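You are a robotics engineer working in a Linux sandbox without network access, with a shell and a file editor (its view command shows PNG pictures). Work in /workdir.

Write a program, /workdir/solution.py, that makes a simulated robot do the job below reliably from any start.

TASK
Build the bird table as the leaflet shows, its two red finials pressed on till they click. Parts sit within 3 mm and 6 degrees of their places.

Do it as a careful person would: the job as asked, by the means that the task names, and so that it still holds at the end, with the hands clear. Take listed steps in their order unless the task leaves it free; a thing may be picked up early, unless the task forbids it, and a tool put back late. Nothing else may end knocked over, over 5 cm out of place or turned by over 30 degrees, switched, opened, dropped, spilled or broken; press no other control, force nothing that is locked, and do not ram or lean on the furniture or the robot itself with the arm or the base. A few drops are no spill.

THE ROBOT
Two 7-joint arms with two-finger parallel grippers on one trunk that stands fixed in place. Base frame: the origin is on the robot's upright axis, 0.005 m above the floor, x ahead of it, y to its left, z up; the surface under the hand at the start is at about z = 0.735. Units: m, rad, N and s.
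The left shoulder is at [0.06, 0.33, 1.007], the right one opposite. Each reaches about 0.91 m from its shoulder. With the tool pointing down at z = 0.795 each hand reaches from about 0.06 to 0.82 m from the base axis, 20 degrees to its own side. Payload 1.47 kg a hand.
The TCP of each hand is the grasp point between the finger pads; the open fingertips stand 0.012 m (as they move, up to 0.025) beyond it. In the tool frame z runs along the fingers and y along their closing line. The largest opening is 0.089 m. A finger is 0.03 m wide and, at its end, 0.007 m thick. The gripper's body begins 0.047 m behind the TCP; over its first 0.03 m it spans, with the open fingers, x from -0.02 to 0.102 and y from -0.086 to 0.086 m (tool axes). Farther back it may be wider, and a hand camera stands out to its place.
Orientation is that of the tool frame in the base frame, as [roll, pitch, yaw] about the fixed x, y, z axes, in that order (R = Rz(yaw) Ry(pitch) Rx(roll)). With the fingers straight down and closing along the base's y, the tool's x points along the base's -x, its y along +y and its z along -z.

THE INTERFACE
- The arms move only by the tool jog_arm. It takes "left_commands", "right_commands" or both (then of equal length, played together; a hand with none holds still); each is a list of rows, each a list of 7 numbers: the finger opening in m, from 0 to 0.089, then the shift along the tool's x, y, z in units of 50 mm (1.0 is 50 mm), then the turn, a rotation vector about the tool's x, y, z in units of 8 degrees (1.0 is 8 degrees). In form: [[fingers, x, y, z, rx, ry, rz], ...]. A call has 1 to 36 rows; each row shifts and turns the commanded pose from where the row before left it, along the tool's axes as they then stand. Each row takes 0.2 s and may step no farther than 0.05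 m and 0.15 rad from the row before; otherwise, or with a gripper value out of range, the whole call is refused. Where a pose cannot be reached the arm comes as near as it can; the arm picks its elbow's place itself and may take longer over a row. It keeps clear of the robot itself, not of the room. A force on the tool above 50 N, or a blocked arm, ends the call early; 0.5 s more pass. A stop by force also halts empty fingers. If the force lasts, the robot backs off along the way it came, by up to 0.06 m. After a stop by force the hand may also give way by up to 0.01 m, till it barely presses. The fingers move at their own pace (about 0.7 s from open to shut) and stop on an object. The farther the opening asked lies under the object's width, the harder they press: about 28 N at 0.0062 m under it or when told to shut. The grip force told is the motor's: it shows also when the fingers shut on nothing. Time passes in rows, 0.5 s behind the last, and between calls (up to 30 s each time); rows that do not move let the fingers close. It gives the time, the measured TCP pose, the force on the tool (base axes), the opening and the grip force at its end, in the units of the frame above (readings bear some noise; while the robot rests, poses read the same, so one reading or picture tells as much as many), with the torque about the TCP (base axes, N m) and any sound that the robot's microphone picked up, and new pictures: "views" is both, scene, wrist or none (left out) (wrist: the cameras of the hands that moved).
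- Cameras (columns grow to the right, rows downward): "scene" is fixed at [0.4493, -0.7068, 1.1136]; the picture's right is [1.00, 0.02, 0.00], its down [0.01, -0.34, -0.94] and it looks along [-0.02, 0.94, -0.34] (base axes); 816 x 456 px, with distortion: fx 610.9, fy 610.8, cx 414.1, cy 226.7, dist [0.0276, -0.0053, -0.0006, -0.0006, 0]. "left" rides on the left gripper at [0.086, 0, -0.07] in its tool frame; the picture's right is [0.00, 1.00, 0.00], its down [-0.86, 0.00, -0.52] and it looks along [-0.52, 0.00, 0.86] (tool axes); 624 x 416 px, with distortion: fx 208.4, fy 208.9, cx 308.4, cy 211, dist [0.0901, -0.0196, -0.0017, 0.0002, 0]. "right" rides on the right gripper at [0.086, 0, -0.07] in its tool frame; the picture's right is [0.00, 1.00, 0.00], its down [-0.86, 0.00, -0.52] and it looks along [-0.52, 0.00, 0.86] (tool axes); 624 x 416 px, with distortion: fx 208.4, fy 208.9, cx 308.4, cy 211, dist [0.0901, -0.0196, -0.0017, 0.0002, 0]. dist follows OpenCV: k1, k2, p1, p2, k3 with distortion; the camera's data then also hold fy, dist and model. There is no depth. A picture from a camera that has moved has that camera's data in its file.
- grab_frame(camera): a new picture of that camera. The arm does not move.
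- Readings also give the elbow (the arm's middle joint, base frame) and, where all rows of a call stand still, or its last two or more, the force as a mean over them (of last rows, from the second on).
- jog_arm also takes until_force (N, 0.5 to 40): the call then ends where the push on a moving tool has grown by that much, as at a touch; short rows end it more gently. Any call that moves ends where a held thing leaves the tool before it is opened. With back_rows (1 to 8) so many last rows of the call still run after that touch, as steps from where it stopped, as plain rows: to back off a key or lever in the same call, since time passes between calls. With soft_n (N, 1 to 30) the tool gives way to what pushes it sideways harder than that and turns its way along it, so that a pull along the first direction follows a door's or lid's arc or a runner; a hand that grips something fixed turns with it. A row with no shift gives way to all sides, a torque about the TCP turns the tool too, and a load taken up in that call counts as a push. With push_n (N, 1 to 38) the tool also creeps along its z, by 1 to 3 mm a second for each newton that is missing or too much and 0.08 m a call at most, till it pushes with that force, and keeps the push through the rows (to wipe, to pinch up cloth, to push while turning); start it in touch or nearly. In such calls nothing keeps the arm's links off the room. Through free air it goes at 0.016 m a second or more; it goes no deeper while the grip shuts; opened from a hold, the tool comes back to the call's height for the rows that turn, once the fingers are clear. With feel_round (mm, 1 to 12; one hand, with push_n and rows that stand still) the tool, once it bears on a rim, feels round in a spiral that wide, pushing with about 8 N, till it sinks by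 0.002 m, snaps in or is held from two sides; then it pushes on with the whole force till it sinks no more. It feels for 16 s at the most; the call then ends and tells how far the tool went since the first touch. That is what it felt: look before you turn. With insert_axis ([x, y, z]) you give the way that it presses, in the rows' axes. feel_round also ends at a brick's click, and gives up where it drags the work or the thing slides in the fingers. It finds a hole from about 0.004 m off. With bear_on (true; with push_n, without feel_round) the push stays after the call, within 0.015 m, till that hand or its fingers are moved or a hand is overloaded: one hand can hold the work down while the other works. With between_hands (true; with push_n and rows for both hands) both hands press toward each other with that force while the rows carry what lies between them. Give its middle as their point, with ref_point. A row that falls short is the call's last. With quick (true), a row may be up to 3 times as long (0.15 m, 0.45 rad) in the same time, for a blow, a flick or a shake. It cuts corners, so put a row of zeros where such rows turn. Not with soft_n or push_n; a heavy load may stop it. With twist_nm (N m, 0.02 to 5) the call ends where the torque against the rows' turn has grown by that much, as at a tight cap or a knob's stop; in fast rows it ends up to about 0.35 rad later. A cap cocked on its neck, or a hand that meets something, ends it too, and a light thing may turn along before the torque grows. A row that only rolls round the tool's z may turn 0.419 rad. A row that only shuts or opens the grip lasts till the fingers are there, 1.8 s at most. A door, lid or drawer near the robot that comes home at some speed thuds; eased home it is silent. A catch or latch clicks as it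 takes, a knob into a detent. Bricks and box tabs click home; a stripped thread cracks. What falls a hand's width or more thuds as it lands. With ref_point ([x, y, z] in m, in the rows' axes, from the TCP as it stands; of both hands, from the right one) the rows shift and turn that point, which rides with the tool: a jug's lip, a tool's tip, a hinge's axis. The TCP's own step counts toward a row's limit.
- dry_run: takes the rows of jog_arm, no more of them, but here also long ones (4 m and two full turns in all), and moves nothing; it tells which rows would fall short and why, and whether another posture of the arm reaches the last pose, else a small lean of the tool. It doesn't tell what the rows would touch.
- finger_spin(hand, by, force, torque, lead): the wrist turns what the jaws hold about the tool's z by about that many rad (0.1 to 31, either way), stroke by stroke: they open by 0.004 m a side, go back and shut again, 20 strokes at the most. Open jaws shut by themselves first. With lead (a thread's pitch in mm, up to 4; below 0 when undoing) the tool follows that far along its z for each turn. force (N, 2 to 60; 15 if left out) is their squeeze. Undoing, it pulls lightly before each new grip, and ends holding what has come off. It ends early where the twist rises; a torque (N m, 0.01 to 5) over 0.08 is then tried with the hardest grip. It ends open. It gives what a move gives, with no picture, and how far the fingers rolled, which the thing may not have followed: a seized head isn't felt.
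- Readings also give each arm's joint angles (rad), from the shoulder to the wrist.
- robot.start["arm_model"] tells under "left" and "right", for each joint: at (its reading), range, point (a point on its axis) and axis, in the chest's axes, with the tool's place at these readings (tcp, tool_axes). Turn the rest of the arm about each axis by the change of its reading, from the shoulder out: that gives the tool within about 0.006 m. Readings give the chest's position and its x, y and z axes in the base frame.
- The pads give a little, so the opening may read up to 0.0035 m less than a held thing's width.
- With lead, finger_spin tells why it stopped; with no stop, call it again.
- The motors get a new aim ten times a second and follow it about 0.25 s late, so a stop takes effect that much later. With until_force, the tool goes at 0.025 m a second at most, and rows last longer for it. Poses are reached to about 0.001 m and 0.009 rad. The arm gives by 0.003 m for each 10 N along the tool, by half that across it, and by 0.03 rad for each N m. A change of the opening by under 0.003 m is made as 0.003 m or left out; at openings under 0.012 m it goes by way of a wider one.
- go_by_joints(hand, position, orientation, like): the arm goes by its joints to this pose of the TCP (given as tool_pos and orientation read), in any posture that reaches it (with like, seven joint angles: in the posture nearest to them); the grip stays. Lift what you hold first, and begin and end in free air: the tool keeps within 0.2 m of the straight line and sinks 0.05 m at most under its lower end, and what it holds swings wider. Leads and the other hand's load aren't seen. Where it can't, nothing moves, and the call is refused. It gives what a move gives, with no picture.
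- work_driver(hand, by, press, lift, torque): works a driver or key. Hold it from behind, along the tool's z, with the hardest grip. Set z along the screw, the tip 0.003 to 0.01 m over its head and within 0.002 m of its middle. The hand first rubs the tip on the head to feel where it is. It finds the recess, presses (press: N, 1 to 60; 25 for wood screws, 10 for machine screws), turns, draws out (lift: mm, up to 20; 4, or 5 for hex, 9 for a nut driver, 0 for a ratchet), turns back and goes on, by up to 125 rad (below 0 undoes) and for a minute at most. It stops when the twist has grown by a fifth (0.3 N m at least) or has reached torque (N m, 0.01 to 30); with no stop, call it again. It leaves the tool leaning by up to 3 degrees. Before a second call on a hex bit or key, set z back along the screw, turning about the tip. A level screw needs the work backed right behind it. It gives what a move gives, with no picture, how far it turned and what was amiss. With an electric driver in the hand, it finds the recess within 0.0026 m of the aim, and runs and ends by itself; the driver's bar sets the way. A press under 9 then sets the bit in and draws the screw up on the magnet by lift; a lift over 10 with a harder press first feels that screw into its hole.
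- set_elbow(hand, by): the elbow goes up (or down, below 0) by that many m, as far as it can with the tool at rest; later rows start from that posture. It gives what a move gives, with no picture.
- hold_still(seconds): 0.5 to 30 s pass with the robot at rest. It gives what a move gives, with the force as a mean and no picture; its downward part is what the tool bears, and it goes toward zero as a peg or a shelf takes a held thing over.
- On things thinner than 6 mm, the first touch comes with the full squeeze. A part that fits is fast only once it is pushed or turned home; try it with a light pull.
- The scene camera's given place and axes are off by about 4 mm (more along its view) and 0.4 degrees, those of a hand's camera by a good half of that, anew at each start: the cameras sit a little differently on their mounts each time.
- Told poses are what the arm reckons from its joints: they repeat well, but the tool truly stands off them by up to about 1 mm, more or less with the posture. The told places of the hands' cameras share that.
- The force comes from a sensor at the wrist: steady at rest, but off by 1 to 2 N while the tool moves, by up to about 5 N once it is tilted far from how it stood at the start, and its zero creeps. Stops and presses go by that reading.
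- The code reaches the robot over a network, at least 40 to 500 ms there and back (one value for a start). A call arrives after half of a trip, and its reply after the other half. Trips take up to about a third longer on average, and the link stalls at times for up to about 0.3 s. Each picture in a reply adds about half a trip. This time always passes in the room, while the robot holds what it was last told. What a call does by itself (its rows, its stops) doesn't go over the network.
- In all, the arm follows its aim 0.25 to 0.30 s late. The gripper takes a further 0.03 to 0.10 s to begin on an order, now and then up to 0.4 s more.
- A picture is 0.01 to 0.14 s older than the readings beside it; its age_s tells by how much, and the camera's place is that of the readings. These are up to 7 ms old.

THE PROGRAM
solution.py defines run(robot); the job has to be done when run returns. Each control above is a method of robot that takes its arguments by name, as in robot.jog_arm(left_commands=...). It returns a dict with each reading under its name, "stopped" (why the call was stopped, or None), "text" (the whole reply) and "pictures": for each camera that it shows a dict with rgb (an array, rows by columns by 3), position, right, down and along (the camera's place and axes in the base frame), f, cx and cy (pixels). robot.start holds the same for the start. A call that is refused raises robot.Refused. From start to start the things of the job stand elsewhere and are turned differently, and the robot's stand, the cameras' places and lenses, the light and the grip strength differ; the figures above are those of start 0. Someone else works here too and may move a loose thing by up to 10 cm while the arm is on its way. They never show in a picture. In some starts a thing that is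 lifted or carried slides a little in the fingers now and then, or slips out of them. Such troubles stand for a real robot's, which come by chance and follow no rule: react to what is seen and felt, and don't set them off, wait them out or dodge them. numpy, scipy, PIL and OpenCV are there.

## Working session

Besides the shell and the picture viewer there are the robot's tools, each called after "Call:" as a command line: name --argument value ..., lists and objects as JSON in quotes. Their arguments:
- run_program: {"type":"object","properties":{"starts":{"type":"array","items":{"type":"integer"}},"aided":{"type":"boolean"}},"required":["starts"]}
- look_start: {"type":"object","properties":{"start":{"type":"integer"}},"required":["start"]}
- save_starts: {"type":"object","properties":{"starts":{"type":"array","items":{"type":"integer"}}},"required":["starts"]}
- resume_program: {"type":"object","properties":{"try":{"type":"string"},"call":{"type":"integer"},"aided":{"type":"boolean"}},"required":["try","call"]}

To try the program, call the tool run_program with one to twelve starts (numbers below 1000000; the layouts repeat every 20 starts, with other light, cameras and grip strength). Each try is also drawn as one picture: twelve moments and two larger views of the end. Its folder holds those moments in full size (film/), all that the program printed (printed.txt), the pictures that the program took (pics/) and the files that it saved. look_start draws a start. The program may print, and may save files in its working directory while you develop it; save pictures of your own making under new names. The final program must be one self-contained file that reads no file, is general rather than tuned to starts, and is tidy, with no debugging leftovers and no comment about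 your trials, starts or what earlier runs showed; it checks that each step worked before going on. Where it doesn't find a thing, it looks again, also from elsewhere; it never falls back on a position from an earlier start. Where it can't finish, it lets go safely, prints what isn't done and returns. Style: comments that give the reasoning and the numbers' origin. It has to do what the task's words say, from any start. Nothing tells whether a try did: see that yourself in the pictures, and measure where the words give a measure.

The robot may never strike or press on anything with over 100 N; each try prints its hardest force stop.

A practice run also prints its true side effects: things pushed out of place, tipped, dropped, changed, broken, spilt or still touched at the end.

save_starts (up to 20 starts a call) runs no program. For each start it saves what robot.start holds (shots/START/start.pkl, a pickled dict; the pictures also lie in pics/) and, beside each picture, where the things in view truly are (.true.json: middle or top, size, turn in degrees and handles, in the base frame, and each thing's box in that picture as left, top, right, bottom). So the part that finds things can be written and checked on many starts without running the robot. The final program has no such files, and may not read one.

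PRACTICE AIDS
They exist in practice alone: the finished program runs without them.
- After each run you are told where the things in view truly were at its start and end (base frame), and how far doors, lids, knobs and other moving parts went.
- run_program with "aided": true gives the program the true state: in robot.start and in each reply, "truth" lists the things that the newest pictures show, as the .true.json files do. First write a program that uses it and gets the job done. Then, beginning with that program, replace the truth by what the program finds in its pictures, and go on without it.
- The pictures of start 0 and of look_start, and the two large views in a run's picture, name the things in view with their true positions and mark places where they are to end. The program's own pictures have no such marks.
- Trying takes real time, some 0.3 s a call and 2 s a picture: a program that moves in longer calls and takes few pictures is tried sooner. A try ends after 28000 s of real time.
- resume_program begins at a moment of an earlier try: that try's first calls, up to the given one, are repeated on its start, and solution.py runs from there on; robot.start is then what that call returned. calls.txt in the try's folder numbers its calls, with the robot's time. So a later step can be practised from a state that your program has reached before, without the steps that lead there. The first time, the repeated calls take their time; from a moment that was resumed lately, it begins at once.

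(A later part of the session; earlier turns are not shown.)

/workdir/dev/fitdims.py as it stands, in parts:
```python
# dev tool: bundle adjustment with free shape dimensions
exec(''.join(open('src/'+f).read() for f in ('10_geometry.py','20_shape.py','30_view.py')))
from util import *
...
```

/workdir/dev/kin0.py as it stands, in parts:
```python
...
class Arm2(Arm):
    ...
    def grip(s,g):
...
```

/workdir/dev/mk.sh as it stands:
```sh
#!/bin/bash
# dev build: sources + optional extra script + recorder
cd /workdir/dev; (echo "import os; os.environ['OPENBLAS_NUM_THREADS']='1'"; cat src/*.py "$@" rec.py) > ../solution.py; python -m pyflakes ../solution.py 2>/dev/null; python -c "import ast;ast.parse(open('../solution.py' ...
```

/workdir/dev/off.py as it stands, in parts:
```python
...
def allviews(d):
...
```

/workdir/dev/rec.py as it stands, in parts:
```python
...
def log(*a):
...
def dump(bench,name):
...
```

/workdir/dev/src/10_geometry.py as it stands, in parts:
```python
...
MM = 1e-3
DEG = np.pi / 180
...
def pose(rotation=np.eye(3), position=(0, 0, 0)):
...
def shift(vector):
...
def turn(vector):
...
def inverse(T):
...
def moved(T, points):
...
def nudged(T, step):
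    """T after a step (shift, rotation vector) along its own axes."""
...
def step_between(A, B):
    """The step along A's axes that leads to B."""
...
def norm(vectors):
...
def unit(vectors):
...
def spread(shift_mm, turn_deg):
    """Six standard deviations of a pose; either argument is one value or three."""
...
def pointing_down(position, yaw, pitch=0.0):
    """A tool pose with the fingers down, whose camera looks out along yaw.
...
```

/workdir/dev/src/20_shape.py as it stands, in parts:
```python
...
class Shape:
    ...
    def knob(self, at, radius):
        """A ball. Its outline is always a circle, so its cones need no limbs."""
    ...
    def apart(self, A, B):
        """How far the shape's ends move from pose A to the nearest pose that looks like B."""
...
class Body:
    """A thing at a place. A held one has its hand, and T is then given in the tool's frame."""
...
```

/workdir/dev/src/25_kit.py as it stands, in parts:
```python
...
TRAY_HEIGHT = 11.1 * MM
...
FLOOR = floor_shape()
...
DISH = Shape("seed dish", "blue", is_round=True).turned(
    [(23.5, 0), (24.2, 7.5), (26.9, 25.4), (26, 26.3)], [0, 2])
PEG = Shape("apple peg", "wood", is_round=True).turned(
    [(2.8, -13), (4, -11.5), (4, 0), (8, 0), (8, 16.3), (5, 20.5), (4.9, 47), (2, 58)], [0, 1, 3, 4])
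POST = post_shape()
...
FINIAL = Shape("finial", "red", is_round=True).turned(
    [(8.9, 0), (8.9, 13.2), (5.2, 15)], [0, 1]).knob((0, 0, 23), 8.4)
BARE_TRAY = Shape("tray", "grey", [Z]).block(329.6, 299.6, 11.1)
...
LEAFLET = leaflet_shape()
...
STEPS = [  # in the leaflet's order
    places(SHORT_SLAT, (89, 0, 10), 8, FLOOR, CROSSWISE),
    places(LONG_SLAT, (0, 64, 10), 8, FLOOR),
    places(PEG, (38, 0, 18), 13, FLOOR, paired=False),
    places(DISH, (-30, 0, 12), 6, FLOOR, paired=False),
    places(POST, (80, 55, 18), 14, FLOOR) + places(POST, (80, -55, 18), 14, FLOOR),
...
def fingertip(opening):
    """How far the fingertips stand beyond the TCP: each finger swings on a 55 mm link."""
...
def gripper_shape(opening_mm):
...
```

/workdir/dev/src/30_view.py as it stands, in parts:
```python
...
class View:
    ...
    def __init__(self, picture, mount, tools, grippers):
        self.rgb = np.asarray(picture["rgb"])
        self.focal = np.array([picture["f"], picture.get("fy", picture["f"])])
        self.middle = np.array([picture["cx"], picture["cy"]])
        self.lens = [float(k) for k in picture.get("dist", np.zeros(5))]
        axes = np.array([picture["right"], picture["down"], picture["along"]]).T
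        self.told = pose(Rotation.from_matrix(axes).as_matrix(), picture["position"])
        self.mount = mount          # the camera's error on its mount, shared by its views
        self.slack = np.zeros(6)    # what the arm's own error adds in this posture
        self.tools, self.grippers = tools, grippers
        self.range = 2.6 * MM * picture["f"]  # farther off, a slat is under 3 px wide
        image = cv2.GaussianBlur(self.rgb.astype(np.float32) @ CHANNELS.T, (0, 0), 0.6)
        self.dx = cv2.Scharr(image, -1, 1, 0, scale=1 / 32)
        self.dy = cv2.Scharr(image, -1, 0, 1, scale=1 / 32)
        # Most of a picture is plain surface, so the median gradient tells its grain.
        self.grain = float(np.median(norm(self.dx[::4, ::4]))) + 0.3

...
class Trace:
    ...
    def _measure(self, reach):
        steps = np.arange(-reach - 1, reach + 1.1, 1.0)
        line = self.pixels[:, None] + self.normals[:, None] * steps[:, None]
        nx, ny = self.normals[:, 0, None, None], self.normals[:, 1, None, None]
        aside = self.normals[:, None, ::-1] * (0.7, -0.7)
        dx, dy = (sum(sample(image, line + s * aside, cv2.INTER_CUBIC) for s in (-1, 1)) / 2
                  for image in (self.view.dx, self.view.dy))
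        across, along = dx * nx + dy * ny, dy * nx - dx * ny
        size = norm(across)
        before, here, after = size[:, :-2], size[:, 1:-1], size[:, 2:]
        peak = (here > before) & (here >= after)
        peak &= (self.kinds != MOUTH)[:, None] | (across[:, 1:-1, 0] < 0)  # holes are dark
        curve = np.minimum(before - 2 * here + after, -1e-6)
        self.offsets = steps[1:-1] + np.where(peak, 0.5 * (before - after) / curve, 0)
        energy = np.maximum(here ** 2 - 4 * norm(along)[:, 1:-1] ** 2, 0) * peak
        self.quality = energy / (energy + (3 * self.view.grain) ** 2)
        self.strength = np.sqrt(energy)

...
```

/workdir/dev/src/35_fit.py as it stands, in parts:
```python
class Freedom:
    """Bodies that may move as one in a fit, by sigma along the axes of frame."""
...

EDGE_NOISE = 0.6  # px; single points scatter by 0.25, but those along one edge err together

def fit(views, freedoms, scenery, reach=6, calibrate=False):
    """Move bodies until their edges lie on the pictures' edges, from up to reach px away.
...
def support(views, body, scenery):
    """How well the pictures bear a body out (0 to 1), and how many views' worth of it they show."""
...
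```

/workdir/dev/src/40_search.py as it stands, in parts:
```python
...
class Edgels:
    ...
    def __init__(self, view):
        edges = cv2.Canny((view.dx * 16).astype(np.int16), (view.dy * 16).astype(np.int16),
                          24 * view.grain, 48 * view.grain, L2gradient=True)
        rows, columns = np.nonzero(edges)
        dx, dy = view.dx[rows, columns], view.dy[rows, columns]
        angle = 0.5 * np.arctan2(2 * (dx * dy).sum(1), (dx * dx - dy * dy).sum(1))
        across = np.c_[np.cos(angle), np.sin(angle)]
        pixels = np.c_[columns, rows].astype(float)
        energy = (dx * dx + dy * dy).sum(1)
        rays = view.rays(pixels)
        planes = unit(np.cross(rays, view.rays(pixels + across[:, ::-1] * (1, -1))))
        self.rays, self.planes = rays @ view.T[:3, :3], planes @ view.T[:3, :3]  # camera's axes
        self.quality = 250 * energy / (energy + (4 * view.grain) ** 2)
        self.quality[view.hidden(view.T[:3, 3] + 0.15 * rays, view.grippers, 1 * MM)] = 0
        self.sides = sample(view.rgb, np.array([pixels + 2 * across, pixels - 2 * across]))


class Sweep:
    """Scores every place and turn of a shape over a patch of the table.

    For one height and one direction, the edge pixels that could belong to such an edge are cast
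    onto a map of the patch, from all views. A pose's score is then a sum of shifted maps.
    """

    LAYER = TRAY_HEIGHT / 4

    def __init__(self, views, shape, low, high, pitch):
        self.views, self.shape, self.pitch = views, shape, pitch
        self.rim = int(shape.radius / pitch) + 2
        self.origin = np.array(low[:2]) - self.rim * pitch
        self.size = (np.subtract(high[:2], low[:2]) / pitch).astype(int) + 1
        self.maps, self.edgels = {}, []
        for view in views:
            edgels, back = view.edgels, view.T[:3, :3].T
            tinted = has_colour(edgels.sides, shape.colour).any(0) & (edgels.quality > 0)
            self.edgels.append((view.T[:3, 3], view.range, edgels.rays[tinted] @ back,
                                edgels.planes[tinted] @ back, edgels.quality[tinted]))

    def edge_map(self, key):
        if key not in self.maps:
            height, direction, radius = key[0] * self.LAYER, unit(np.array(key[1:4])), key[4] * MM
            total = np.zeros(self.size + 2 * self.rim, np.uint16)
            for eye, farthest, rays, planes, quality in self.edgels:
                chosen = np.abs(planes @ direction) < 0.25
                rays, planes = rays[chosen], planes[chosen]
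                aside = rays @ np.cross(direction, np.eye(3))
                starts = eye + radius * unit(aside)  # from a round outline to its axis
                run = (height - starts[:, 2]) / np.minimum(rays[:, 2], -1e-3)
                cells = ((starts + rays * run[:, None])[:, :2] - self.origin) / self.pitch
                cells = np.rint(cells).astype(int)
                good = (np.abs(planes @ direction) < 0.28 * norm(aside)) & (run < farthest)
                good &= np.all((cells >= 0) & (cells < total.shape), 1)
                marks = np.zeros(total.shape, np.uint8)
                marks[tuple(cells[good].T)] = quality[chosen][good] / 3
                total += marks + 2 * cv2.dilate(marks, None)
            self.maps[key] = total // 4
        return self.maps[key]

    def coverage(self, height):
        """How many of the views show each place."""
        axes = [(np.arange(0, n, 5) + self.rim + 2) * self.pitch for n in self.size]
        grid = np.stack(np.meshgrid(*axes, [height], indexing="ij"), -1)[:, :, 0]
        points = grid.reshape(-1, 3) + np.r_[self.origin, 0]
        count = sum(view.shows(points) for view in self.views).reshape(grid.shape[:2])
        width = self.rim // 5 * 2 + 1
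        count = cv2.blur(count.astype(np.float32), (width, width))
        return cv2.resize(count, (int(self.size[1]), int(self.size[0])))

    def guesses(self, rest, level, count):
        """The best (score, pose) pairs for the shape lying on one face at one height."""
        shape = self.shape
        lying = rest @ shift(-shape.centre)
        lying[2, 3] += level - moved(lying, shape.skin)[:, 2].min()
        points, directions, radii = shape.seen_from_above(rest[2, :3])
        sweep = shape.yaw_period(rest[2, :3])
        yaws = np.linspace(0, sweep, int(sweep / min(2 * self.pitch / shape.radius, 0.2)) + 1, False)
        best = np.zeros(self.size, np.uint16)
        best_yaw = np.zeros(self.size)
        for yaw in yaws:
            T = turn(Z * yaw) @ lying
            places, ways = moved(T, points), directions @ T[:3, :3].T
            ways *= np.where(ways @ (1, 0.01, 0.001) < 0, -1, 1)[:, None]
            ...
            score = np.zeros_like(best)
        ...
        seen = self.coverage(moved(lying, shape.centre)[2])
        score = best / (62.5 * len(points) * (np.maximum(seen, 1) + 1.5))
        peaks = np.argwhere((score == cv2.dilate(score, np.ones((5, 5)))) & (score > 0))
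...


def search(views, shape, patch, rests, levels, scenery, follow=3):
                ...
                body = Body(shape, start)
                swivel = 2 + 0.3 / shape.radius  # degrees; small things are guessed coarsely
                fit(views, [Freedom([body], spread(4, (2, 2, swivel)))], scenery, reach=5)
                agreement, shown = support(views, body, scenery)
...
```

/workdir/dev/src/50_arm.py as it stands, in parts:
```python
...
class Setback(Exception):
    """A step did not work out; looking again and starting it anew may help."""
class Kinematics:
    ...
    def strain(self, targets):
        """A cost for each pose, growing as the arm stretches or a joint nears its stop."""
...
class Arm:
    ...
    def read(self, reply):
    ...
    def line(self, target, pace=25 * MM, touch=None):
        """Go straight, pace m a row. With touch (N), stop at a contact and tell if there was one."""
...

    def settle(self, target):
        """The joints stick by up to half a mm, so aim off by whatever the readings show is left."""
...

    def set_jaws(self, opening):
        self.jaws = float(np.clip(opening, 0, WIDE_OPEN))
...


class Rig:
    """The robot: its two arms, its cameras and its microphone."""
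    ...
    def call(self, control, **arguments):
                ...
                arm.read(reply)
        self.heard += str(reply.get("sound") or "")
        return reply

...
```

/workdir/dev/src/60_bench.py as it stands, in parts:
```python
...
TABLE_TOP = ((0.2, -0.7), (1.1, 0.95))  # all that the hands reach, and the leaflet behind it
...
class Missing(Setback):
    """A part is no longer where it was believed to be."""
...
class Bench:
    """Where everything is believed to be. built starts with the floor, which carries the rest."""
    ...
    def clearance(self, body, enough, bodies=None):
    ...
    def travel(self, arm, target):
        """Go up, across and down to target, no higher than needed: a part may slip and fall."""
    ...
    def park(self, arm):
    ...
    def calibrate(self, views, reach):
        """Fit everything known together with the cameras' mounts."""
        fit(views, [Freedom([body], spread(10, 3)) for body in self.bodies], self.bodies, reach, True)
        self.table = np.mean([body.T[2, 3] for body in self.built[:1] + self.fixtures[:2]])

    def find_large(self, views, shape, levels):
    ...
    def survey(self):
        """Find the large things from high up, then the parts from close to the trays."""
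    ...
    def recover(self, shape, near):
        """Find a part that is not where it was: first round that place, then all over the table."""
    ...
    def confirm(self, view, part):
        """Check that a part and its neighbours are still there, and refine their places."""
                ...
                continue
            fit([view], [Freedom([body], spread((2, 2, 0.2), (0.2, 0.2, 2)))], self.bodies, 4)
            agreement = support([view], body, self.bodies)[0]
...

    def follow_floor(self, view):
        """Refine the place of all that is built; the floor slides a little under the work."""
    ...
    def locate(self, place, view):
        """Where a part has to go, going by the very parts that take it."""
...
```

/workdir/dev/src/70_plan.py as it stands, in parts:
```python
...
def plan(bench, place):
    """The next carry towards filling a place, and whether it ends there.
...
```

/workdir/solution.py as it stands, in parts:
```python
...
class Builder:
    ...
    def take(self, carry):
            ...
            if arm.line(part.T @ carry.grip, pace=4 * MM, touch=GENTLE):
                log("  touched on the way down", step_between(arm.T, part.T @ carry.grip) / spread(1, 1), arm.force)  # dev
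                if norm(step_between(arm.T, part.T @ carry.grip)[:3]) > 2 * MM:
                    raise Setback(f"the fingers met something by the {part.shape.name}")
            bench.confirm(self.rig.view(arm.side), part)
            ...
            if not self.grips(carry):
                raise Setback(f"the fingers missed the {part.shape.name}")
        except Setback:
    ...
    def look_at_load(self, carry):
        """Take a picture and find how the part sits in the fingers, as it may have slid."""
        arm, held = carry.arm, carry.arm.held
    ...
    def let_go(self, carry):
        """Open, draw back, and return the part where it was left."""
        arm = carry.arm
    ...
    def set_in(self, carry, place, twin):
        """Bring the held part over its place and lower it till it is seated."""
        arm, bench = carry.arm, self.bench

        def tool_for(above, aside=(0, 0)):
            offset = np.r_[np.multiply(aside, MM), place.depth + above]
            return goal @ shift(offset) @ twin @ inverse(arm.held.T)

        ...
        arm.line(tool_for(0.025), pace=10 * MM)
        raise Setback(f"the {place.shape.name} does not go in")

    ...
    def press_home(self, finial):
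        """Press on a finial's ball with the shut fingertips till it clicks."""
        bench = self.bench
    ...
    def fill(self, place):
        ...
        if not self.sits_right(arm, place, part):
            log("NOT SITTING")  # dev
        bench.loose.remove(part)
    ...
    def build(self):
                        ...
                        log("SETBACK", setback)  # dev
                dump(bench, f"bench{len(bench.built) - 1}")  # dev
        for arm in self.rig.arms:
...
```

```bash
cd /workdir/dev && python - <<'E'
def sub(p,a,b):
    s=open('src/'+p).read(); assert s.count(a)==1,(p,a,s.count(a)); open('src/'+p,'w').write(s.replace(a,b))
sub('25_kit.py','[(23.5, 0), (24.2, 7.5), (26.9, 25.4), (26, 26.3)], [0, 2])','[(23, 0), (23.8, 7.5), (26.85, 25.1), (26, 26.1)], [0, 2])')
sub('25_kit.py','''    [(2.8, -13), (4, -11.5), (4, 0), (8, 0), (8, 16.3), (5, 20.5), (4.9, 47), (2, 58)], [0, 1, 3, 4])''','''    [(2.6, -13), (3.7, -10), (3.7, 0), (7.95, 0.8), (7.95, 15.7), (5.2, 20.3), (4.9, 45.5),
     (1.9, 58)], [0, 3, 4, 7])''')
sub('25_kit.py','[(8.9, 0), (8.9, 13.2), (5.2, 15)], [0, 1]).knob((0, 0, 23), 8.4)','[(8.8, 0.4), (8.8, 12.9), (5.2, 15)], [0, 1]).knob((0, 0, 23.2), 8.35)')
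sub('40_search.py','''                swivel = 2 + 0.3 / shape.radius  # degrees; small things are guessed coarsely
                fit(views, [Freedom([body], spread(4, (2, 2, swivel)))], scenery, reach=5)''','''                fit(views, [resting(body)], scenery, reach=5)''')
sub('35_fit.py','''EDGE_NOISE =''','''def resting(body):
    """The freedom of a thing on a flat top. Only long ones tilt, by lying on a rail or an edge."""
    tilt = 0.05 if body.shape.is_round else 2
    return Freedom([body], spread(5, (tilt, tilt, 2 + 0.3 / body.shape.radius)))


EDGE_NOISE =''')
sub('60_bench.py','[Freedom([body], spread(10, 3)) for body in self.bodies]','[resting(body) for body in self.bodies]')
sub('60_bench.py','''            fit([view], [Freedom([body], spread((2, 2, 0.2), (0.2, 0.2, 2)))], self.bodies, 4)''','''            # One view tells the height of a long part by its size, but not that of a small one.
            doubt = 0.02 if body.shape.is_round else 0.2
            fit([view], [Freedom([body], spread((2, 2, doubt), (doubt, doubt, 3)))], self.bodies, 4)''')
s=open('src/50_arm.py').read()
a=s.index('    def settle('); b=s.index('    def set_jaws')
s=s[:a]+s[b:]
s=s.replace('reply.get("sound")','reply.get("heard")')
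open('src/50_arm.py','w').write(s)
E
cat > src/80_build.py <<'E'
# ----------------------------------------------------------------------------
# Building
# ----------------------------------------------------------------------------

HOVER = 0.055  # the fingers wait so far back, which clears even a post's tenon
GENTLE = 3.0   # N; above the sensor's error in motion, and too little to turn a part in the grip
SEATED = 2 * MM
TAPS = 16
GOLDEN_ANGLE = 137.5 * DEG


class Builder:
    def __init__(self, robot):
        self.rig = Rig(robot)
        self.bench = Bench(self.rig)

    # -- taking and letting go --------------------------------------------------

    def take(self, carry):
        arm, part, bench = carry.arm, carry.part, self.bench
        part.T = carry.start
        arm.set_jaws(carry.opening)
        bench.travel(arm, part.T @ carry.grip @ shift(-Z * HOVER))
        bench.confirm(self.rig.view(arm.side), part)
        hover = arm.aim
        try:
            arm.line(part.T @ carry.grip @ shift(-Z * 0.045))
            arm.line(part.T @ carry.grip, pace=4 * MM, touch=GENTLE)
            if norm(step_between(arm.T, part.T @ carry.grip)[:3]) > 2.5 * MM:
                log("  touched on the way down", step_between(arm.T, part.T @ carry.grip) / spread(1, 1), arm.force)  # dev
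                raise Setback(f"the fingers met something by the {part.shape.name}")
            bench.confirm(self.rig.view(arm.side), part)
            arm.set_jaws(carry.width - 8 * MM)
            log("  gripped", round((arm.opening - carry.width) / MM, 1), step_between(arm.T, part.T @ carry.grip) / spread(1, 1), arm.force)  # dev
            if not self.grips(carry):
                raise Setback(f"the fingers missed the {part.shape.name}")
        except Setback:
            arm.set_jaws(carry.opening)
            arm.line(hover)
            raise
        # Closing has centred the part between the pads and squared it up with them.
        left_over = step_between(arm.T, part.T @ carry.grip) * (1, 0, 1, 0, 1, 0)
        bench.loose.remove(part)
        arm.held = Body(part.shape, nudged(pose(), left_over) @ inverse(carry.grip), arm)
        arm.line(shift(Z * 0.03) @ arm.aim, pace=10 * MM)
        self.look_at_load(carry)

    @staticmethod
    def grips(carry):
        return -3.5 * MM < carry.arm.opening - carry.width < 2 * MM

    def look_at_load(self, carry):
        """Take a picture and find how the part sits in the fingers, as it may have slid."""
        arm, held = carry.arm, carry.arm.held
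        view = self.rig.view(arm.side)
        if not self.grips(carry):
            log("  LOST", arm.opening)  # dev
            arm.held = None
            raise Missing(Body(held.shape, arm.T @ held.T))
        pads = shift(Z * (fingertip(carry.width) - 8 * MM))

        def fitted(slide, swing, doubt, reach):
            body = Body(held.shape, pads @ shift(slide) @ turn(Y * swing) @ inverse(pads) @ held.T, arm)
            fit([view], [Freedom([body], doubt, pads)], [], reach)
            return support([view], body, [])[0], body.T

        agreement, T = fitted(0, 0, spread((0.2, 0.3, 0.02), 0.3), 3)
        rel = lambda T: step_between(pads, T @ inverse(held.T) @ pads) / spread(1, 1)  # dev
        slid = max((fitted(np.array([x, 0, z]) * MM, swing * DEG, spread((3, 0.3, 3), (0.3, 5, 0.3)), 6)
                    for x, z, swing in [(0, 0, 0), (0, 5, 0), (0, -5, 0), (5, 0, 0), (-5, 0, 0), (0, 0, 6), (0, 0, -6)]),
                   key=lambda pair: pair[0])
        log("  in hand", round(agreement, 2), rel(T), "loose", round(slid[0], 2), rel(slid[1]), round(arm.opening / MM, 1))  # dev
        if slid[0] > agreement + 0.08:
            log("  SLID")  # dev
            T = slid[1]
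        held.T = T
        return view

    def let_go(self, carry):
        """Open, draw back, and return the part where it was left."""
        arm = carry.arm
        part = Body(arm.held.shape, arm.T @ arm.held.T)
        arm.held = None
        self.bench.loose.append(part)
        arm.set_jaws(carry.opening)
        arm.line(arm.aim @ shift(-Z * HOVER), pace=12 * MM)
        return part

    # -- setting down -----------------------------------------------------------

    def put_aside(self, carry, goal):
        arm = carry.arm
        self.bench.travel(arm, shift(Z * 0.025) @ goal @ inverse(arm.held.T))
        self.look_at_load(carry)
        arm.line(shift(Z * 5 * MM) @ goal @ inverse(arm.held.T), pace=5 * MM, touch=GENTLE)
        arm.line(shift(-Z * 8 * MM) @ arm.aim, pace=1.5 * MM, touch=2)
        self.let_go(carry)

    def set_in(self, carry, place, twin):
        """Bring the held part over its place and lower it till it is seated.

        The fits are as close as the arm's own scatter, so a part may land on a rim. Rubbing
        about there would turn it in the grip; it is lifted and tapped down again instead, in a
        widening spiral round the spot where the chamfers let it in deepest.
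        """
        arm, bench = carry.arm, self.bench
        seated = SEATED + (3 * MM if place.shape is FINIAL else 0)  # its catch is left to the press

        def tool_for(aside, above):
            return goal @ shift(np.r_[aside, place.depth + above]) @ twin @ inverse(arm.held.T)

        def offset():
            return (inverse(goal) @ arm.T @ arm.held.T @ inverse(twin))[:3, 3]

        def lower_to(height, pace, force):
            return arm.line(shift(goal[:3, 2] * (height - offset()[2])) @ arm.aim, pace, force)

        goal = bench.built[0].T @ place.T
        deepest = Z * (place.depth + 0.01)
        bench.travel(arm, tool_for((0, 0), 0.025))
        goal = bench.locate(place, self.look_at_load(carry))
        for tap in range(TAPS):
            if tap % 4 == 0:
                arm.line(tool_for((0, 0), 6 * MM), pace=10 * MM)
                goal = bench.locate(place, self.look_at_load(carry))
            # The camera is surest along the pads' closing line, so the spiral is narrow that way.
            across = unit((inverse(goal) @ arm.T)[:2, 1])
            angle = tap * GOLDEN_ANGLE
            spiral = np.cos(angle) * across[::-1] * (1, -1) + 0.6 * np.sin(angle) * across
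            arm.line(tool_for(deepest[:2] + 0.5 * MM * np.sqrt(tap) * spiral, 2.5 * MM))
            stuck = lower_to(place.depth - 4 * MM, 0.8 * MM, GENTLE)
            if stuck: log("  rim", tap, offset() / MM - Z * place.depth / MM)  # dev
            if not stuck or offset()[2] < place.depth - 0.7 * MM:
                lower_to(-6 * MM, 1.3 * MM, 2 * GENTLE)
                log("  push", tap, offset() / MM, arm.force)  # dev
            if offset()[2] < seated:
                log("  TAPS", place.shape.name, tap + 1, round(offset()[2] / MM, 1))  # dev
                return
            if offset()[2] < deepest[2] - 0.3 * MM:
                deepest = offset()
        arm.line(tool_for((0, 0), 0.025), pace=10 * MM)
        raise Setback(f"the {place.shape.name} does not go in")

    def sits_right(self, arm, place, part):
        view = self.rig.view(arm.side)
        self.bench.follow_floor(view)
        part.T = goal = self.bench.built[0].T @ place.T
        fit([view], [Freedom([part], spread((0.5, 0.5, 0.1), (0.1, 0.1, 0.5)))], self.bench.bodies, 4)
        agreement = support([view], part, self.bench.bodies)[0]
        log("  sits", round(agreement, 2), round(place.shape.apart(part.T, goal) / MM, 1), (moved(inverse(goal), part.centre) - part.shape.centre) / MM)  # dev
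        return agreement > 0.35 and place.shape.apart(part.T, goal) < 3 * MM

    def press_home(self, finial):
        """Press on a finial's ball with the shut fingertips till it clicks."""
        bench = self.bench
        centre, radius = FINIAL.knobs[0]
        options = [(pitch, pointing_down(moved(finial.T, centre), yaw * DEG, pitch * DEG)
                    @ shift(-Z * (radius + fingertip(0))))
                   for pitch in range(-30, 31, 10) for yaw in range(0, 360, 20)]
        pitches, tools = map(np.array, zip(*options))
        free = [bench.clearance(Body(gripper_shape(0), shift(Z * 0.02) @ T), 0.015) == 0.015 for T in tools]
        costs = np.array([np.where(free, (pitches / 12) ** 2, np.inf)
                          + arm.kinematics.strain(shift(Z * 0.015) @ tools) for arm in self.rig.arms])
        hand, best = np.unravel_index(costs.argmin(), costs.shape)
        arm = self.rig.arms[hand]
        arm.set_jaws(0)
        bench.travel(arm, shift(Z * 0.025) @ tools[best])
        arm.line(shift(Z * 4 * MM) @ tools[best])
        self.rig.heard = ""
        for force in (3, 10, 16, 22, 28, 34, 40):
            arm.line(shift(-Z * 0.03) @ tools[best], pace=1.5 * MM, touch=force)
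            log("  press", pitches[best], force, round((arm.T[2, 3] - tools[best][2, 3]) / MM, 1), arm.force, self.rig.heard)  # dev
            if "snap" in self.rig.heard or "click" in self.rig.heard:
                break
        arm.line(shift(Z * 0.04) @ tools[best])
        arm.set_jaws(0.03)
        return arm

    # -- the job ------------------------------------------------------------------

    def fill(self, place):
        bench = self.bench
        while True:
            carry, final = plan(bench, place)
            log("PLAN", place.shape.name, carry.arm.side, final, round(carry.cost, 1), [int(np.degrees(np.arccos(np.clip(-(T @ carry.grip)[2, 2], -1, 1)))) for T in (carry.start, carry.goal)], carry.grip[:3, 3] / MM)  # dev
            self.take(carry)
            if final:
                break
            self.put_aside(carry, carry.goal)
        try:
            self.set_in(carry, place, inverse(bench.built[0].T @ place.T) @ carry.goal)
        except Setback:
            if carry.arm.held:
                self.put_aside(carry, carry.start)
            raise
        part = self.let_go(carry)
        arm = self.press_home(part) if place.shape is FINIAL else carry.arm
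        if not self.sits_right(arm, place, part):
            log("NOT SITTING")  # dev
        bench.loose.remove(part)
        bench.built.append(Body(place.shape, bench.built[0].T @ place.T))

    def build(self):
        bench = self.bench
        if not bench.built:  # dev
            bench.survey()
        dump(bench, "bench")  # dev
        todo = [place for step in STEPS
                for place in sorted(step, key=lambda place: -(bench.built[0].T @ place.T)[0, 3])]
        todo = [p for p in todo if not any(b.shape is p.shape and norm((b.T - bench.built[0].T @ p.T)[:3, 3]) < 0.005 for b in bench.built)]  # dev
        for place in todo:
            for _ in range(4):
                try:
                    self.fill(place)
                    break
                except Missing as missing:
                    log("SETBACK", missing)  # dev
                    bench.recover(missing.shape, missing.near)
                except Setback as setback:
                    log("SETBACK", setback)  # dev
            else:
                dump(bench, "stuck")  # dev
                print("not done:", place.shape.name)
                break
            dump(bench, f"bench{len(bench.built) - 1}")  # dev
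        for arm in self.rig.arms:
            bench.park(arm)


def run(robot):
    Builder(robot).build()
E
./mk.sh
```

```text
(no output)
```

Call:
run_program --starts '[40,42,43,44,45,46,47,48,49,50,51,52]'

```text
start 40: the simulator could not run this start; take another

start 42: the simulator could not run this start; take another

start 43: the simulator could not run this start; take another

start 44: the simulator could not run this start; take another

start 45: the simulator could not run this start; take another

start 46: the simulator could not run this start; take another

start 47: the simulator could not run this start; take another

start 48: the simulator could not run this start; take another

start 49: the simulator could not run this start; take another

start 50: the simulator could not run this start; take another

start 51: the program ran to its end; ended at 21 s after 13 calls; force stops 0; side effects: none; picture: runs/011_start51/film.png
truly, at the start (base frame, m): bird table floor middle [0.599, 0.115, 0.758], turned 85.0 degrees; long rim slat middle [0.423, -0.127, 0.775], turned -86.0 degrees; short rim slat middle [0.433, -0.263, 0.775], turned -86.0 degrees; long rim slat middle [0.466, -0.123, 0.775], turned -86.0 degrees; short rim slat middle [0.476, -0.26, 0.775], turned -86.0 degrees; blue seed dish middle [0.547, -0.295, 0.774], turned -86.0 degrees; apple peg middle [0.62, -0.304, 0.797], turned -86.0 degrees; turned post middle [0.413, 0.281, 0.826], turned -83.0 degrees; turned post middle [0.483, 0.289, 0.826], turned -83.0 degrees; turned post middle [0.552, 0.298, 0.826], turned -83.0 degrees; turned post middle [0.622, 0.307, 0.826], turned -83.0 degrees; wall plate beam middle [0.612, -0.145, 0.768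], turned -86.0 degrees; bird table gable middle [0.512, -0.13, 0.782], turned 4.0 degrees; green roof panel middle [0.401, 0.44, 0.77], turned -83.0 degrees; wall plate beam middle [0.662, -0.141, 0.768], turned -86.0 degrees; bird table gable middle [0.561, -0.126, 0.782], turned 4.0 degrees
truly, at the end (base frame, m): bird table floor middle [0.599, 0.115, 0.758], turned 85.0 degrees; long rim slat middle [0.423, -0.127, 0.775], turned -86.0 degrees; short rim slat middle [0.433, -0.263, 0.775], turned -86.0 degrees; long rim slat middle [0.466, -0.123, 0.775], turned -86.0 degrees; short rim slat middle [0.476, -0.26, 0.775], turned -86.0 degrees; blue seed dish middle [0.547, -0.295, 0.774], turned -86.0 degrees; apple peg middle [0.62, -0.304, 0.797], turned -86.0 degrees; turned post middle [0.413, 0.281, 0.826], turned -83.0 degrees; turned post middle [0.483, 0.289, 0.826], turned -83.0 degrees; turned post middle [0.552, 0.298, 0.826], turned -83.0 degrees; turned post middle [0.622, 0.307, 0.826], turned -83.0 degrees; wall plate beam middle [0.612, -0.145, 0.768], turned -86.0 degrees; bird table gable middle [0.512, -0.13, 0.782], turned 4.0 degrees; green roof panel middle [0.401, 0.44, 0.77], turned -83.0 degrees; wall plate beam middle [0.662, -0.141, 0.768], turned -86.0 degrees; bird table gable middle [0.561, -0.126, 0.782], turned 4.0 degrees
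EXC Setback('the leaflet is nowhere to be seen')

start 52: the simulator could not run this start; take another
```

```bash
cd /workdir; ls runs | tail -14; ls runs/011_start4* 2>/dev/null | head; df -h /workdir /tmp | cat; free -m; du -sh runs; ps aux --sort=-rss | head -8 | cut -c1-160; ls /tmp | head -30; cat /sys/fs/cgroup/memory.events 2>/dev/null; cat /sys/fs/cgroup/memory.peak 2>/dev/null; cat runs/011_start51/log.txt | head -8
```

```text
009_start41
010_start38
011_start40
011_start42
011_start43
011_start44
011_start45
011_start46
011_start47
011_start48
011_start49
011_start50
011_start51
011_start52
runs/011_start40:
log.txt
pics
printed.txt
rec.pkl
solution.py

runs/011_start42:
log.txt
pics
Filesystem      Size  Used Avail Use% Mounted on
/dev/vda        252G  2.1G   80G   3% /
/dev/vda        252G  2.1G   80G   3% /
               total        used        free      shared  buff/cache   available
Mem:            3984         314        3731          13         125        3670
Swap:              0           0           0
534M	runs
USER       PID %CPU %MEM    VSZ   RSS TTY      STAT START   TIME COMMAND
root         1  0.4  0.3  66328 14236 ?        S<Ll 06:52   0:33 /process_api --firecracker-init --addr 0.0.0.0:2024 --max-ws-buffer-size 32768 --block-local-co
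agent     7205  0.0  0.1   7112  4236 ?        R    08:49   0:00 ps aux --sort=-rss
agent     7207  0.0  0.0   7696  3328 ?        S    08:49   0:00 cut -c1-160
agent      451  0.0  0.0   6052  3304 ?        Ss   06:52   0:00 bash /dev/fd/3
agent     7193  0.0  0.0   6052  3296 ?        S    08:49   0:00 bash /dev/fd/3
agent     7206  0.0  0.0   7696  3224 ?        S    08:49   0:00 head -8
bash_jobs.1000
bash_tool_8b706aed-f171-43ed-8c74-a50fa91dd2ea
e.py
line_io_timeout_responses
o1
o2
[13] found 0.59 floor [598.74 113.8  756.47] [-0.34 -0.01 85.15]
[13] found 0.6 tray [516.27 420.87 750.6 ] [ 0.15 -0.17  6.88]
[13] found 0.54 tray [ 569.93 -187.57  754.41] [-0.79 -0.54  4.19]
[13] found 0.17 leaflet [382.65 532.75 875.14] [  0.33   0.03 104.17]
[13] Traceback (most recent call last):
  File "solution.py", line 1709, in run
    try: _run(_REC)
         ~~~~^^^^^^
```

```bash
cd /workdir; for d in runs/011*; do echo $d $(stat -c %y $d/solution.py $d/log.txt | cut -c12-19) $(tail -1 $d/log.txt | cut -c1-120); cat $d/printed.txt | cut -c1-200 | head -3; done; tail -22 runs/011_start40/log.txt | cut -c1-200
```

```text
runs/011_start40 08:37:17 08:49:03 [30] found 0.85 long slat [352.51 -30.46 761.37] [ 0.42 -0.11 98.97]
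runs/011_start42 08:37:25 08:49:20 [30] found 0.74 seed dish [ 478.62 -172.58 756.08] [-0. -0. -0.07]
runs/011_start43 08:36:55 08:40:34 [30] found 0.7 seed dish [ 426.26 -272.25 755.07] [-0.01 -0. -0.09]
runs/011_start44 08:37:51 08:40:10 [30] found 0.81 wall plate [ 598.03 -203.71 764.96] [-0.83 0.12 76.25]
runs/011_start45 08:36:55 08:40:33 [30] found 0.61 seed dish [596.59 -74.21 770.01] [ 0. -0.01 0. ]
runs/011_start46 08:37:25 08:40:39 [30] found 0.72 gable [430.04 -55.95 778.53] [ 0.05 0.09 94.1 ]
runs/011_start47 08:37:56 08:40:14 [30] found 0.76 wall plate [ 572.21 -196.46 758.97] [-1.25 0.14 98.24]
runs/011_start48 08:37:25 08:49:20 [31] found 0.63 finial [ 640.82 -358.77 741.1 ] [-116.85 81.61 134.89]
runs/011_start49 08:36:54 08:40:42 [30] found 0.59 apple peg [ 608.28 -360.19 789.17] [-0.01 -0. -0. ]
runs/011_start50 08:37:56 08:49:24 [30] found 0.54 post [586.55 375.57 809.81] [ 0.01 -0.02 0. ]
runs/011_start51 08:37:44 08:38:34 [13] wall 49 in calls 24 cpu 8
EXC Setback('the leaflet is nowhere to be seen')
runs/011_start52 08:36:50 08:40:36 [31] found 0.8 short slat [ 375.81 -126.54 768.68] [ 1.25 0.91 98.34]
[13] found 0.6 floor [480.87 226.07 742.16] [  0.27  -0.65 -38.4 ]
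[13] found 0.69 tray [417.23 542.26 741.4 ] [-0.31  0.24 16.91]
[13] found 0.66 tray [505.51 -78.33 740.1 ] [0.1  0.17 9.07]
[13] found 0.68 leaflet [803.22 172.07 869.35] [  0.88   0.45 -79.21]
[30] found 0.65 roof panel [416.81 577.21 756.97] [  0.17   0.35 -73.13]
[30] found 0.64 roof panel [300.09 541.74 756.92] [  0.55   0.2  -73.17]
[30] found 0.76 ridge cap [515.35 607.18 758.34] [ -0.19  -0.24 107.02]
[30] found 0.68 ridge beam [641.29 -21.35 773.13] [-0.67  0.07 98.97]
[30] found 0.91 wall plate [592.29 -24.93 754.58] [-0.89  0.08 98.95]
[30] found 0.9 wall plate [542.76 -32.75 754.6 ] [-0.43  0.07 98.95]
[30] found 0.77 gable [490.82 -18.76 768.16] [ 0.05  0.16 98.94]
[30] found 0.74 gable [441.41 -26.49 767.92] [-0.37  0.36 98.89]
[30] found 0.65 post [473.42 426.82 813.33] [ 0.01  0.02 -0.01]
[30] found 0.65 post [540.51 447.2  813.28] [ 0.02  0.   -0.02]
[30] found 0.61 post [406.31 406.45 812.94] [ 0.01 -0.01 -0.02]
[30] found 0.59 post [339.31 385.99 812.99] [ 0.    0.01 -0.01]
[30] found 0.85 long slat [352.51 -30.46 761.37] [ 0.42 -0.11 98.97]
```

View /workdir/tmp/a.png

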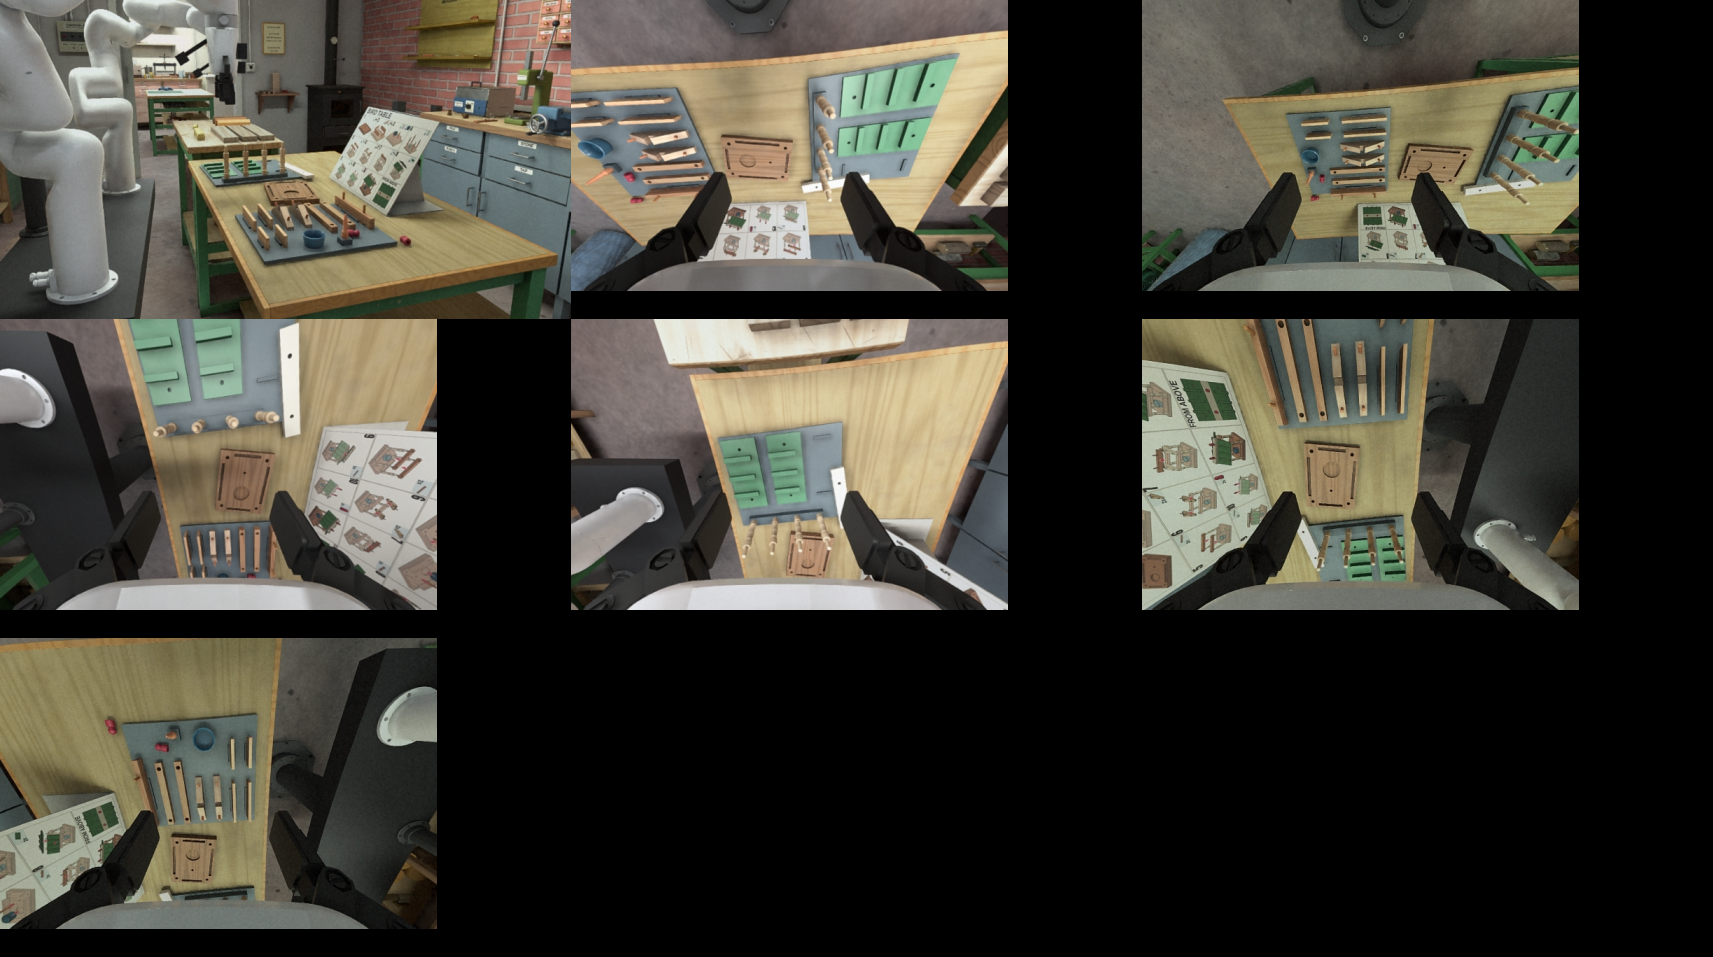

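```bash
cd /workdir/dev && cat > ed.py <<'E'
def sub(p,a,b):
    s=open('/workdir/dev/src/'+p).read(); assert s.count(a)==1,(p,a,s.count(a)); open('/workdir/dev/src/'+p,'w').write(s.replace(a,b))
def between(p,a,b,new):
    s=open('/workdir/dev/src/'+p).read(); i=s.index(a); j=s.index(b,i+1) if b else len(s); open('/workdir/dev/src/'+p,'w').write(s[:i]+new+s[j:])
E
python - <<'E'
from ed import *
sub('30_view.py','''        self.dx = cv2.Scharr(image, -1, 1, 0, scale=1 / 32)
        self.dy = cv2.Scharr(image, -1, 0, 1, scale=1 / 32)
        # Most of a picture is plain surface, so the median gradient tells its grain.
        self.grain = float(np.median(norm(self.dx[::4, ::4]))) + 0.3''','''        self.dx, self.dy = (np.rint(cv2.Scharr(image, -1, *order) / 2).astype(np.int16)
                            for order in ((1, 0), (0, 1)))  # in 1/16 grey level a pixel
        # Most of a picture is plain surface, so the median gradient tells its grain.
        self.grain = float(np.median(norm(self.dx[::4, ::4]))) + 5''')
sub('40_search.py','''        edges = cv2.Canny((view.dx * 16).astype(np.int16), (view.dy * 16).astype(np.int16),
                          24 * view.grain, 48 * view.grain, L2gradient=True)
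        rows, columns = np.nonzero(edges)
        dx, dy = view.dx[rows, columns], view.dy[rows, columns]''','''        edges = cv2.Canny(view.dx, view.dy, 1.5 * view.grain, 3 * view.grain, L2gradient=True)
        rows, columns = np.nonzero(edges)
        dx, dy = view.dx[rows, columns].astype(float), view.dy[rows, columns].astype(float)''')
between('40_search.py','    def edge_map','    def coverage','''    def edge_map(self, key):
        if key not in self.maps:
            if len(self.maps) * np.prod(self.size + 2 * self.rim) > self.MEMORY:
                self.maps.popitem(last=False)
            height, direction, radius = key[0] * self.LAYER, unit(np.array(key[1:4])), key[4] * MM
            total = np.zeros(self.size + 2 * self.rim, np.uint8)
            for eye, farthest, rays, planes, quality in self.edgels:
                chosen = np.abs(planes @ direction) < 0.25
                rays, planes = rays[chosen], planes[chosen]
                aside = rays @ np.cross(direction, np.eye(3))
                starts = eye + radius * unit(aside)  # from a round outline to its axis
                run = (height - starts[:, 2]) / np.minimum(rays[:, 2], -1e-3)
                cells = ((starts + rays * run[:, None])[:, :2] - self.origin) / self.pitch
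                cells = np.rint(cells).astype(int)
                good = (np.abs(planes @ direction) < 0.28 * norm(aside)) & (run < farthest)
                good &= np.all((cells >= 0) & (cells < total.shape), 1)
                marks = np.zeros_like(total)
                marks[tuple(cells[good].T)] = quality[chosen][good] * self.FULL_MARK / 3
                total = cv2.add(total, marks + 2 * cv2.dilate(marks, None))
            self.maps[key] = total
        self.maps.move_to_end(key)
        return self.maps[key]

''')
sub('40_search.py','''    LAYER = TRAY_HEIGHT / 4
''','''    LAYER = TRAY_HEIGHT / 4
    FULL_MARK = 45  # for a clear edge in one view; those of five views fit into a byte
    MEMORY = 30e6   # bytes of maps kept
''')
sub('40_search.py','self.maps, self.edgels = {}, []','self.maps, self.edgels = collections.OrderedDict(), []')
sub('40_search.py','self.quality = 250 * energy','self.quality = energy')
sub('40_search.py','(62.5 * len(points)','(self.FULL_MARK * len(points)')
E
timeout 300 python t13.py | awk 'NR%3==0 || NR>22'
cat > t14.py <<'E'
import os; os.environ['OPENBLAS_NUM_THREADS']='1'
import off
from off import *
off.log=lambda *a:None
for d in sys.argv[1:]:
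    R,rig,V=allviews(d); b=Bench(rig); wide=[v for v in V if v.n][:7]
    b.built.append(b.find_large(wide, FLOOR, b.table + np.arange(-8, 17, 8) * MM)); b.calibrate(wide,4)
    for i in range(2): b.fixtures.append(b.find_large(wide,BARE_TRAY,[b.table]))
    for col,pitch in(('white',3.5),('grey',3.5),('grey',8)):
        LEAFLET.colour=col
        g=Sweep(wide,LEAFLET,*TABLE_TOP,pitch*MM).guesses(pose(),b.table,4)
        print(d,col,pitch,[(round(float(s),2),(Body(LEAFLET,T).centre[:2]/MM).round().tolist(),round(np.degrees(np.arctan2(T[1,0],T[0,0])))) for s,T in g])
E
timeout 500 python t14.py 011_start51 011_start44 011_start45 011_start50
```

```text
['184', '184', '131'] found 0.59 ('tray [523.44  -2.3
['237', '227', '175'] found 0.68 ('roof panel [298.64
['237', '227', '175'] found 0.67 ('ridge beam [656.44
['238', '238', '185'] found 0.73 ('gable [456.96  47.
['238', '238', '185'] found 0.64 ('post [339.12 434.4
['238', '238', '185'] found 0.82 ('long slat [368.49 
['238', '238', '185'] found 0.81 ('short slat [437.27
['238', '238', '185'] found 0.71 ('seed dish [519.02 
['238', '238', '185'] found 0.79 ('finial [642.49 -95
['238', '238', '185'] found 0.66 ('finial [693.17 -68
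['238', '238', '185'] [0.66, 0.33, 0.41, 0.37] ()
['238', '238', '185'] [0.26, 0.17, 0.58, 0.41] ()
['238', '238', '185'] table 0.7297548687207477 ({'scene': array([-6
['238', '238', '185'] 43.290536927
011_start51 white 3.5 [(0.21, [414.0, 494.0], -82), (0.19, [414.0, 532.0], -83), (0.19, [396.0, 501.0], -76), (0.19, [385.0, 532.0], -77)]
011_start51 grey 3.5 [(0.22, [389.0, 483.0], -87), (0.22, [389.0, 504.0], -87), (0.21, [392.0, 452.0], -85), (0.21, [414.0, 494.0], -82)]
011_start51 grey 8 [(0.33, [392.0, 484.0], -78), (0.32, [392.0, 532.0], -78), (0.32, [392.0, 460.0], -85), (0.29, [496.0, 196.0], -166)]
011_start44 white 3.5 [(0.25, [914.0, -3.0], -110), (0.24, [627.0, 514.0], 74), (0.23, [637.0, 546.0], 74), (0.22, [645.0, 567.0], 76)]
011_start44 grey 3.5 [(0.25, [914.0, -3.0], -110), (0.23, [627.0, 514.0], 74), (0.22, [645.0, 567.0], 76), (0.22, [491.0, 102.0], -104)]
011_start44 grey 8 [(0.36, [624.0, 492.0], 74), (0.36, [632.0, 524.0], 74), (0.34, [640.0, 564.0], 74), (0.34, [912.0, -12.0], -109)]
011_start45 white 3.5 [(0.23, [907.0, 280.0], -88), (0.21, [904.0, 256.0], -90), (0.2, [389.0, 756.0], -73), (0.19, [389.0, 794.0], -73)]
011_start45 grey 3.5 [(0.23, [907.0, 280.0], -88), (0.21, [498.0, -98.0], -82), (0.21, [904.0, 256.0], -90), (0.2, [389.0, 756.0], -73)]
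011_start45 grey 8 [(0.34, [904.0, 284.0], -88), (0.3, [504.0, -108.0], -81), (0.29, [504.0, 564.0], 14), (0.28, [488.0, -36.0], -81)]
011_start50 white 3.5 [(0.3, [886.0, 249.0], -91), (0.2, [462.0, 542.0], -85), (0.19, [476.0, 542.0], -90), (0.19, [889.0, 346.0], -91)]
011_start50 grey 3.5 [(0.29, [886.0, 249.0], -91), (0.21, [462.0, 542.0], -85), (0.19, [476.0, 542.0], -90), (0.19, [522.0, -196.0], -85)]
011_start50 grey 8 [(0.38, [888.0, 252.0], -92), (0.31, [464.0, 548.0], -85), (0.29, [888.0, 348.0], -92), (0.27, [536.0, 700.0], 95)]
```

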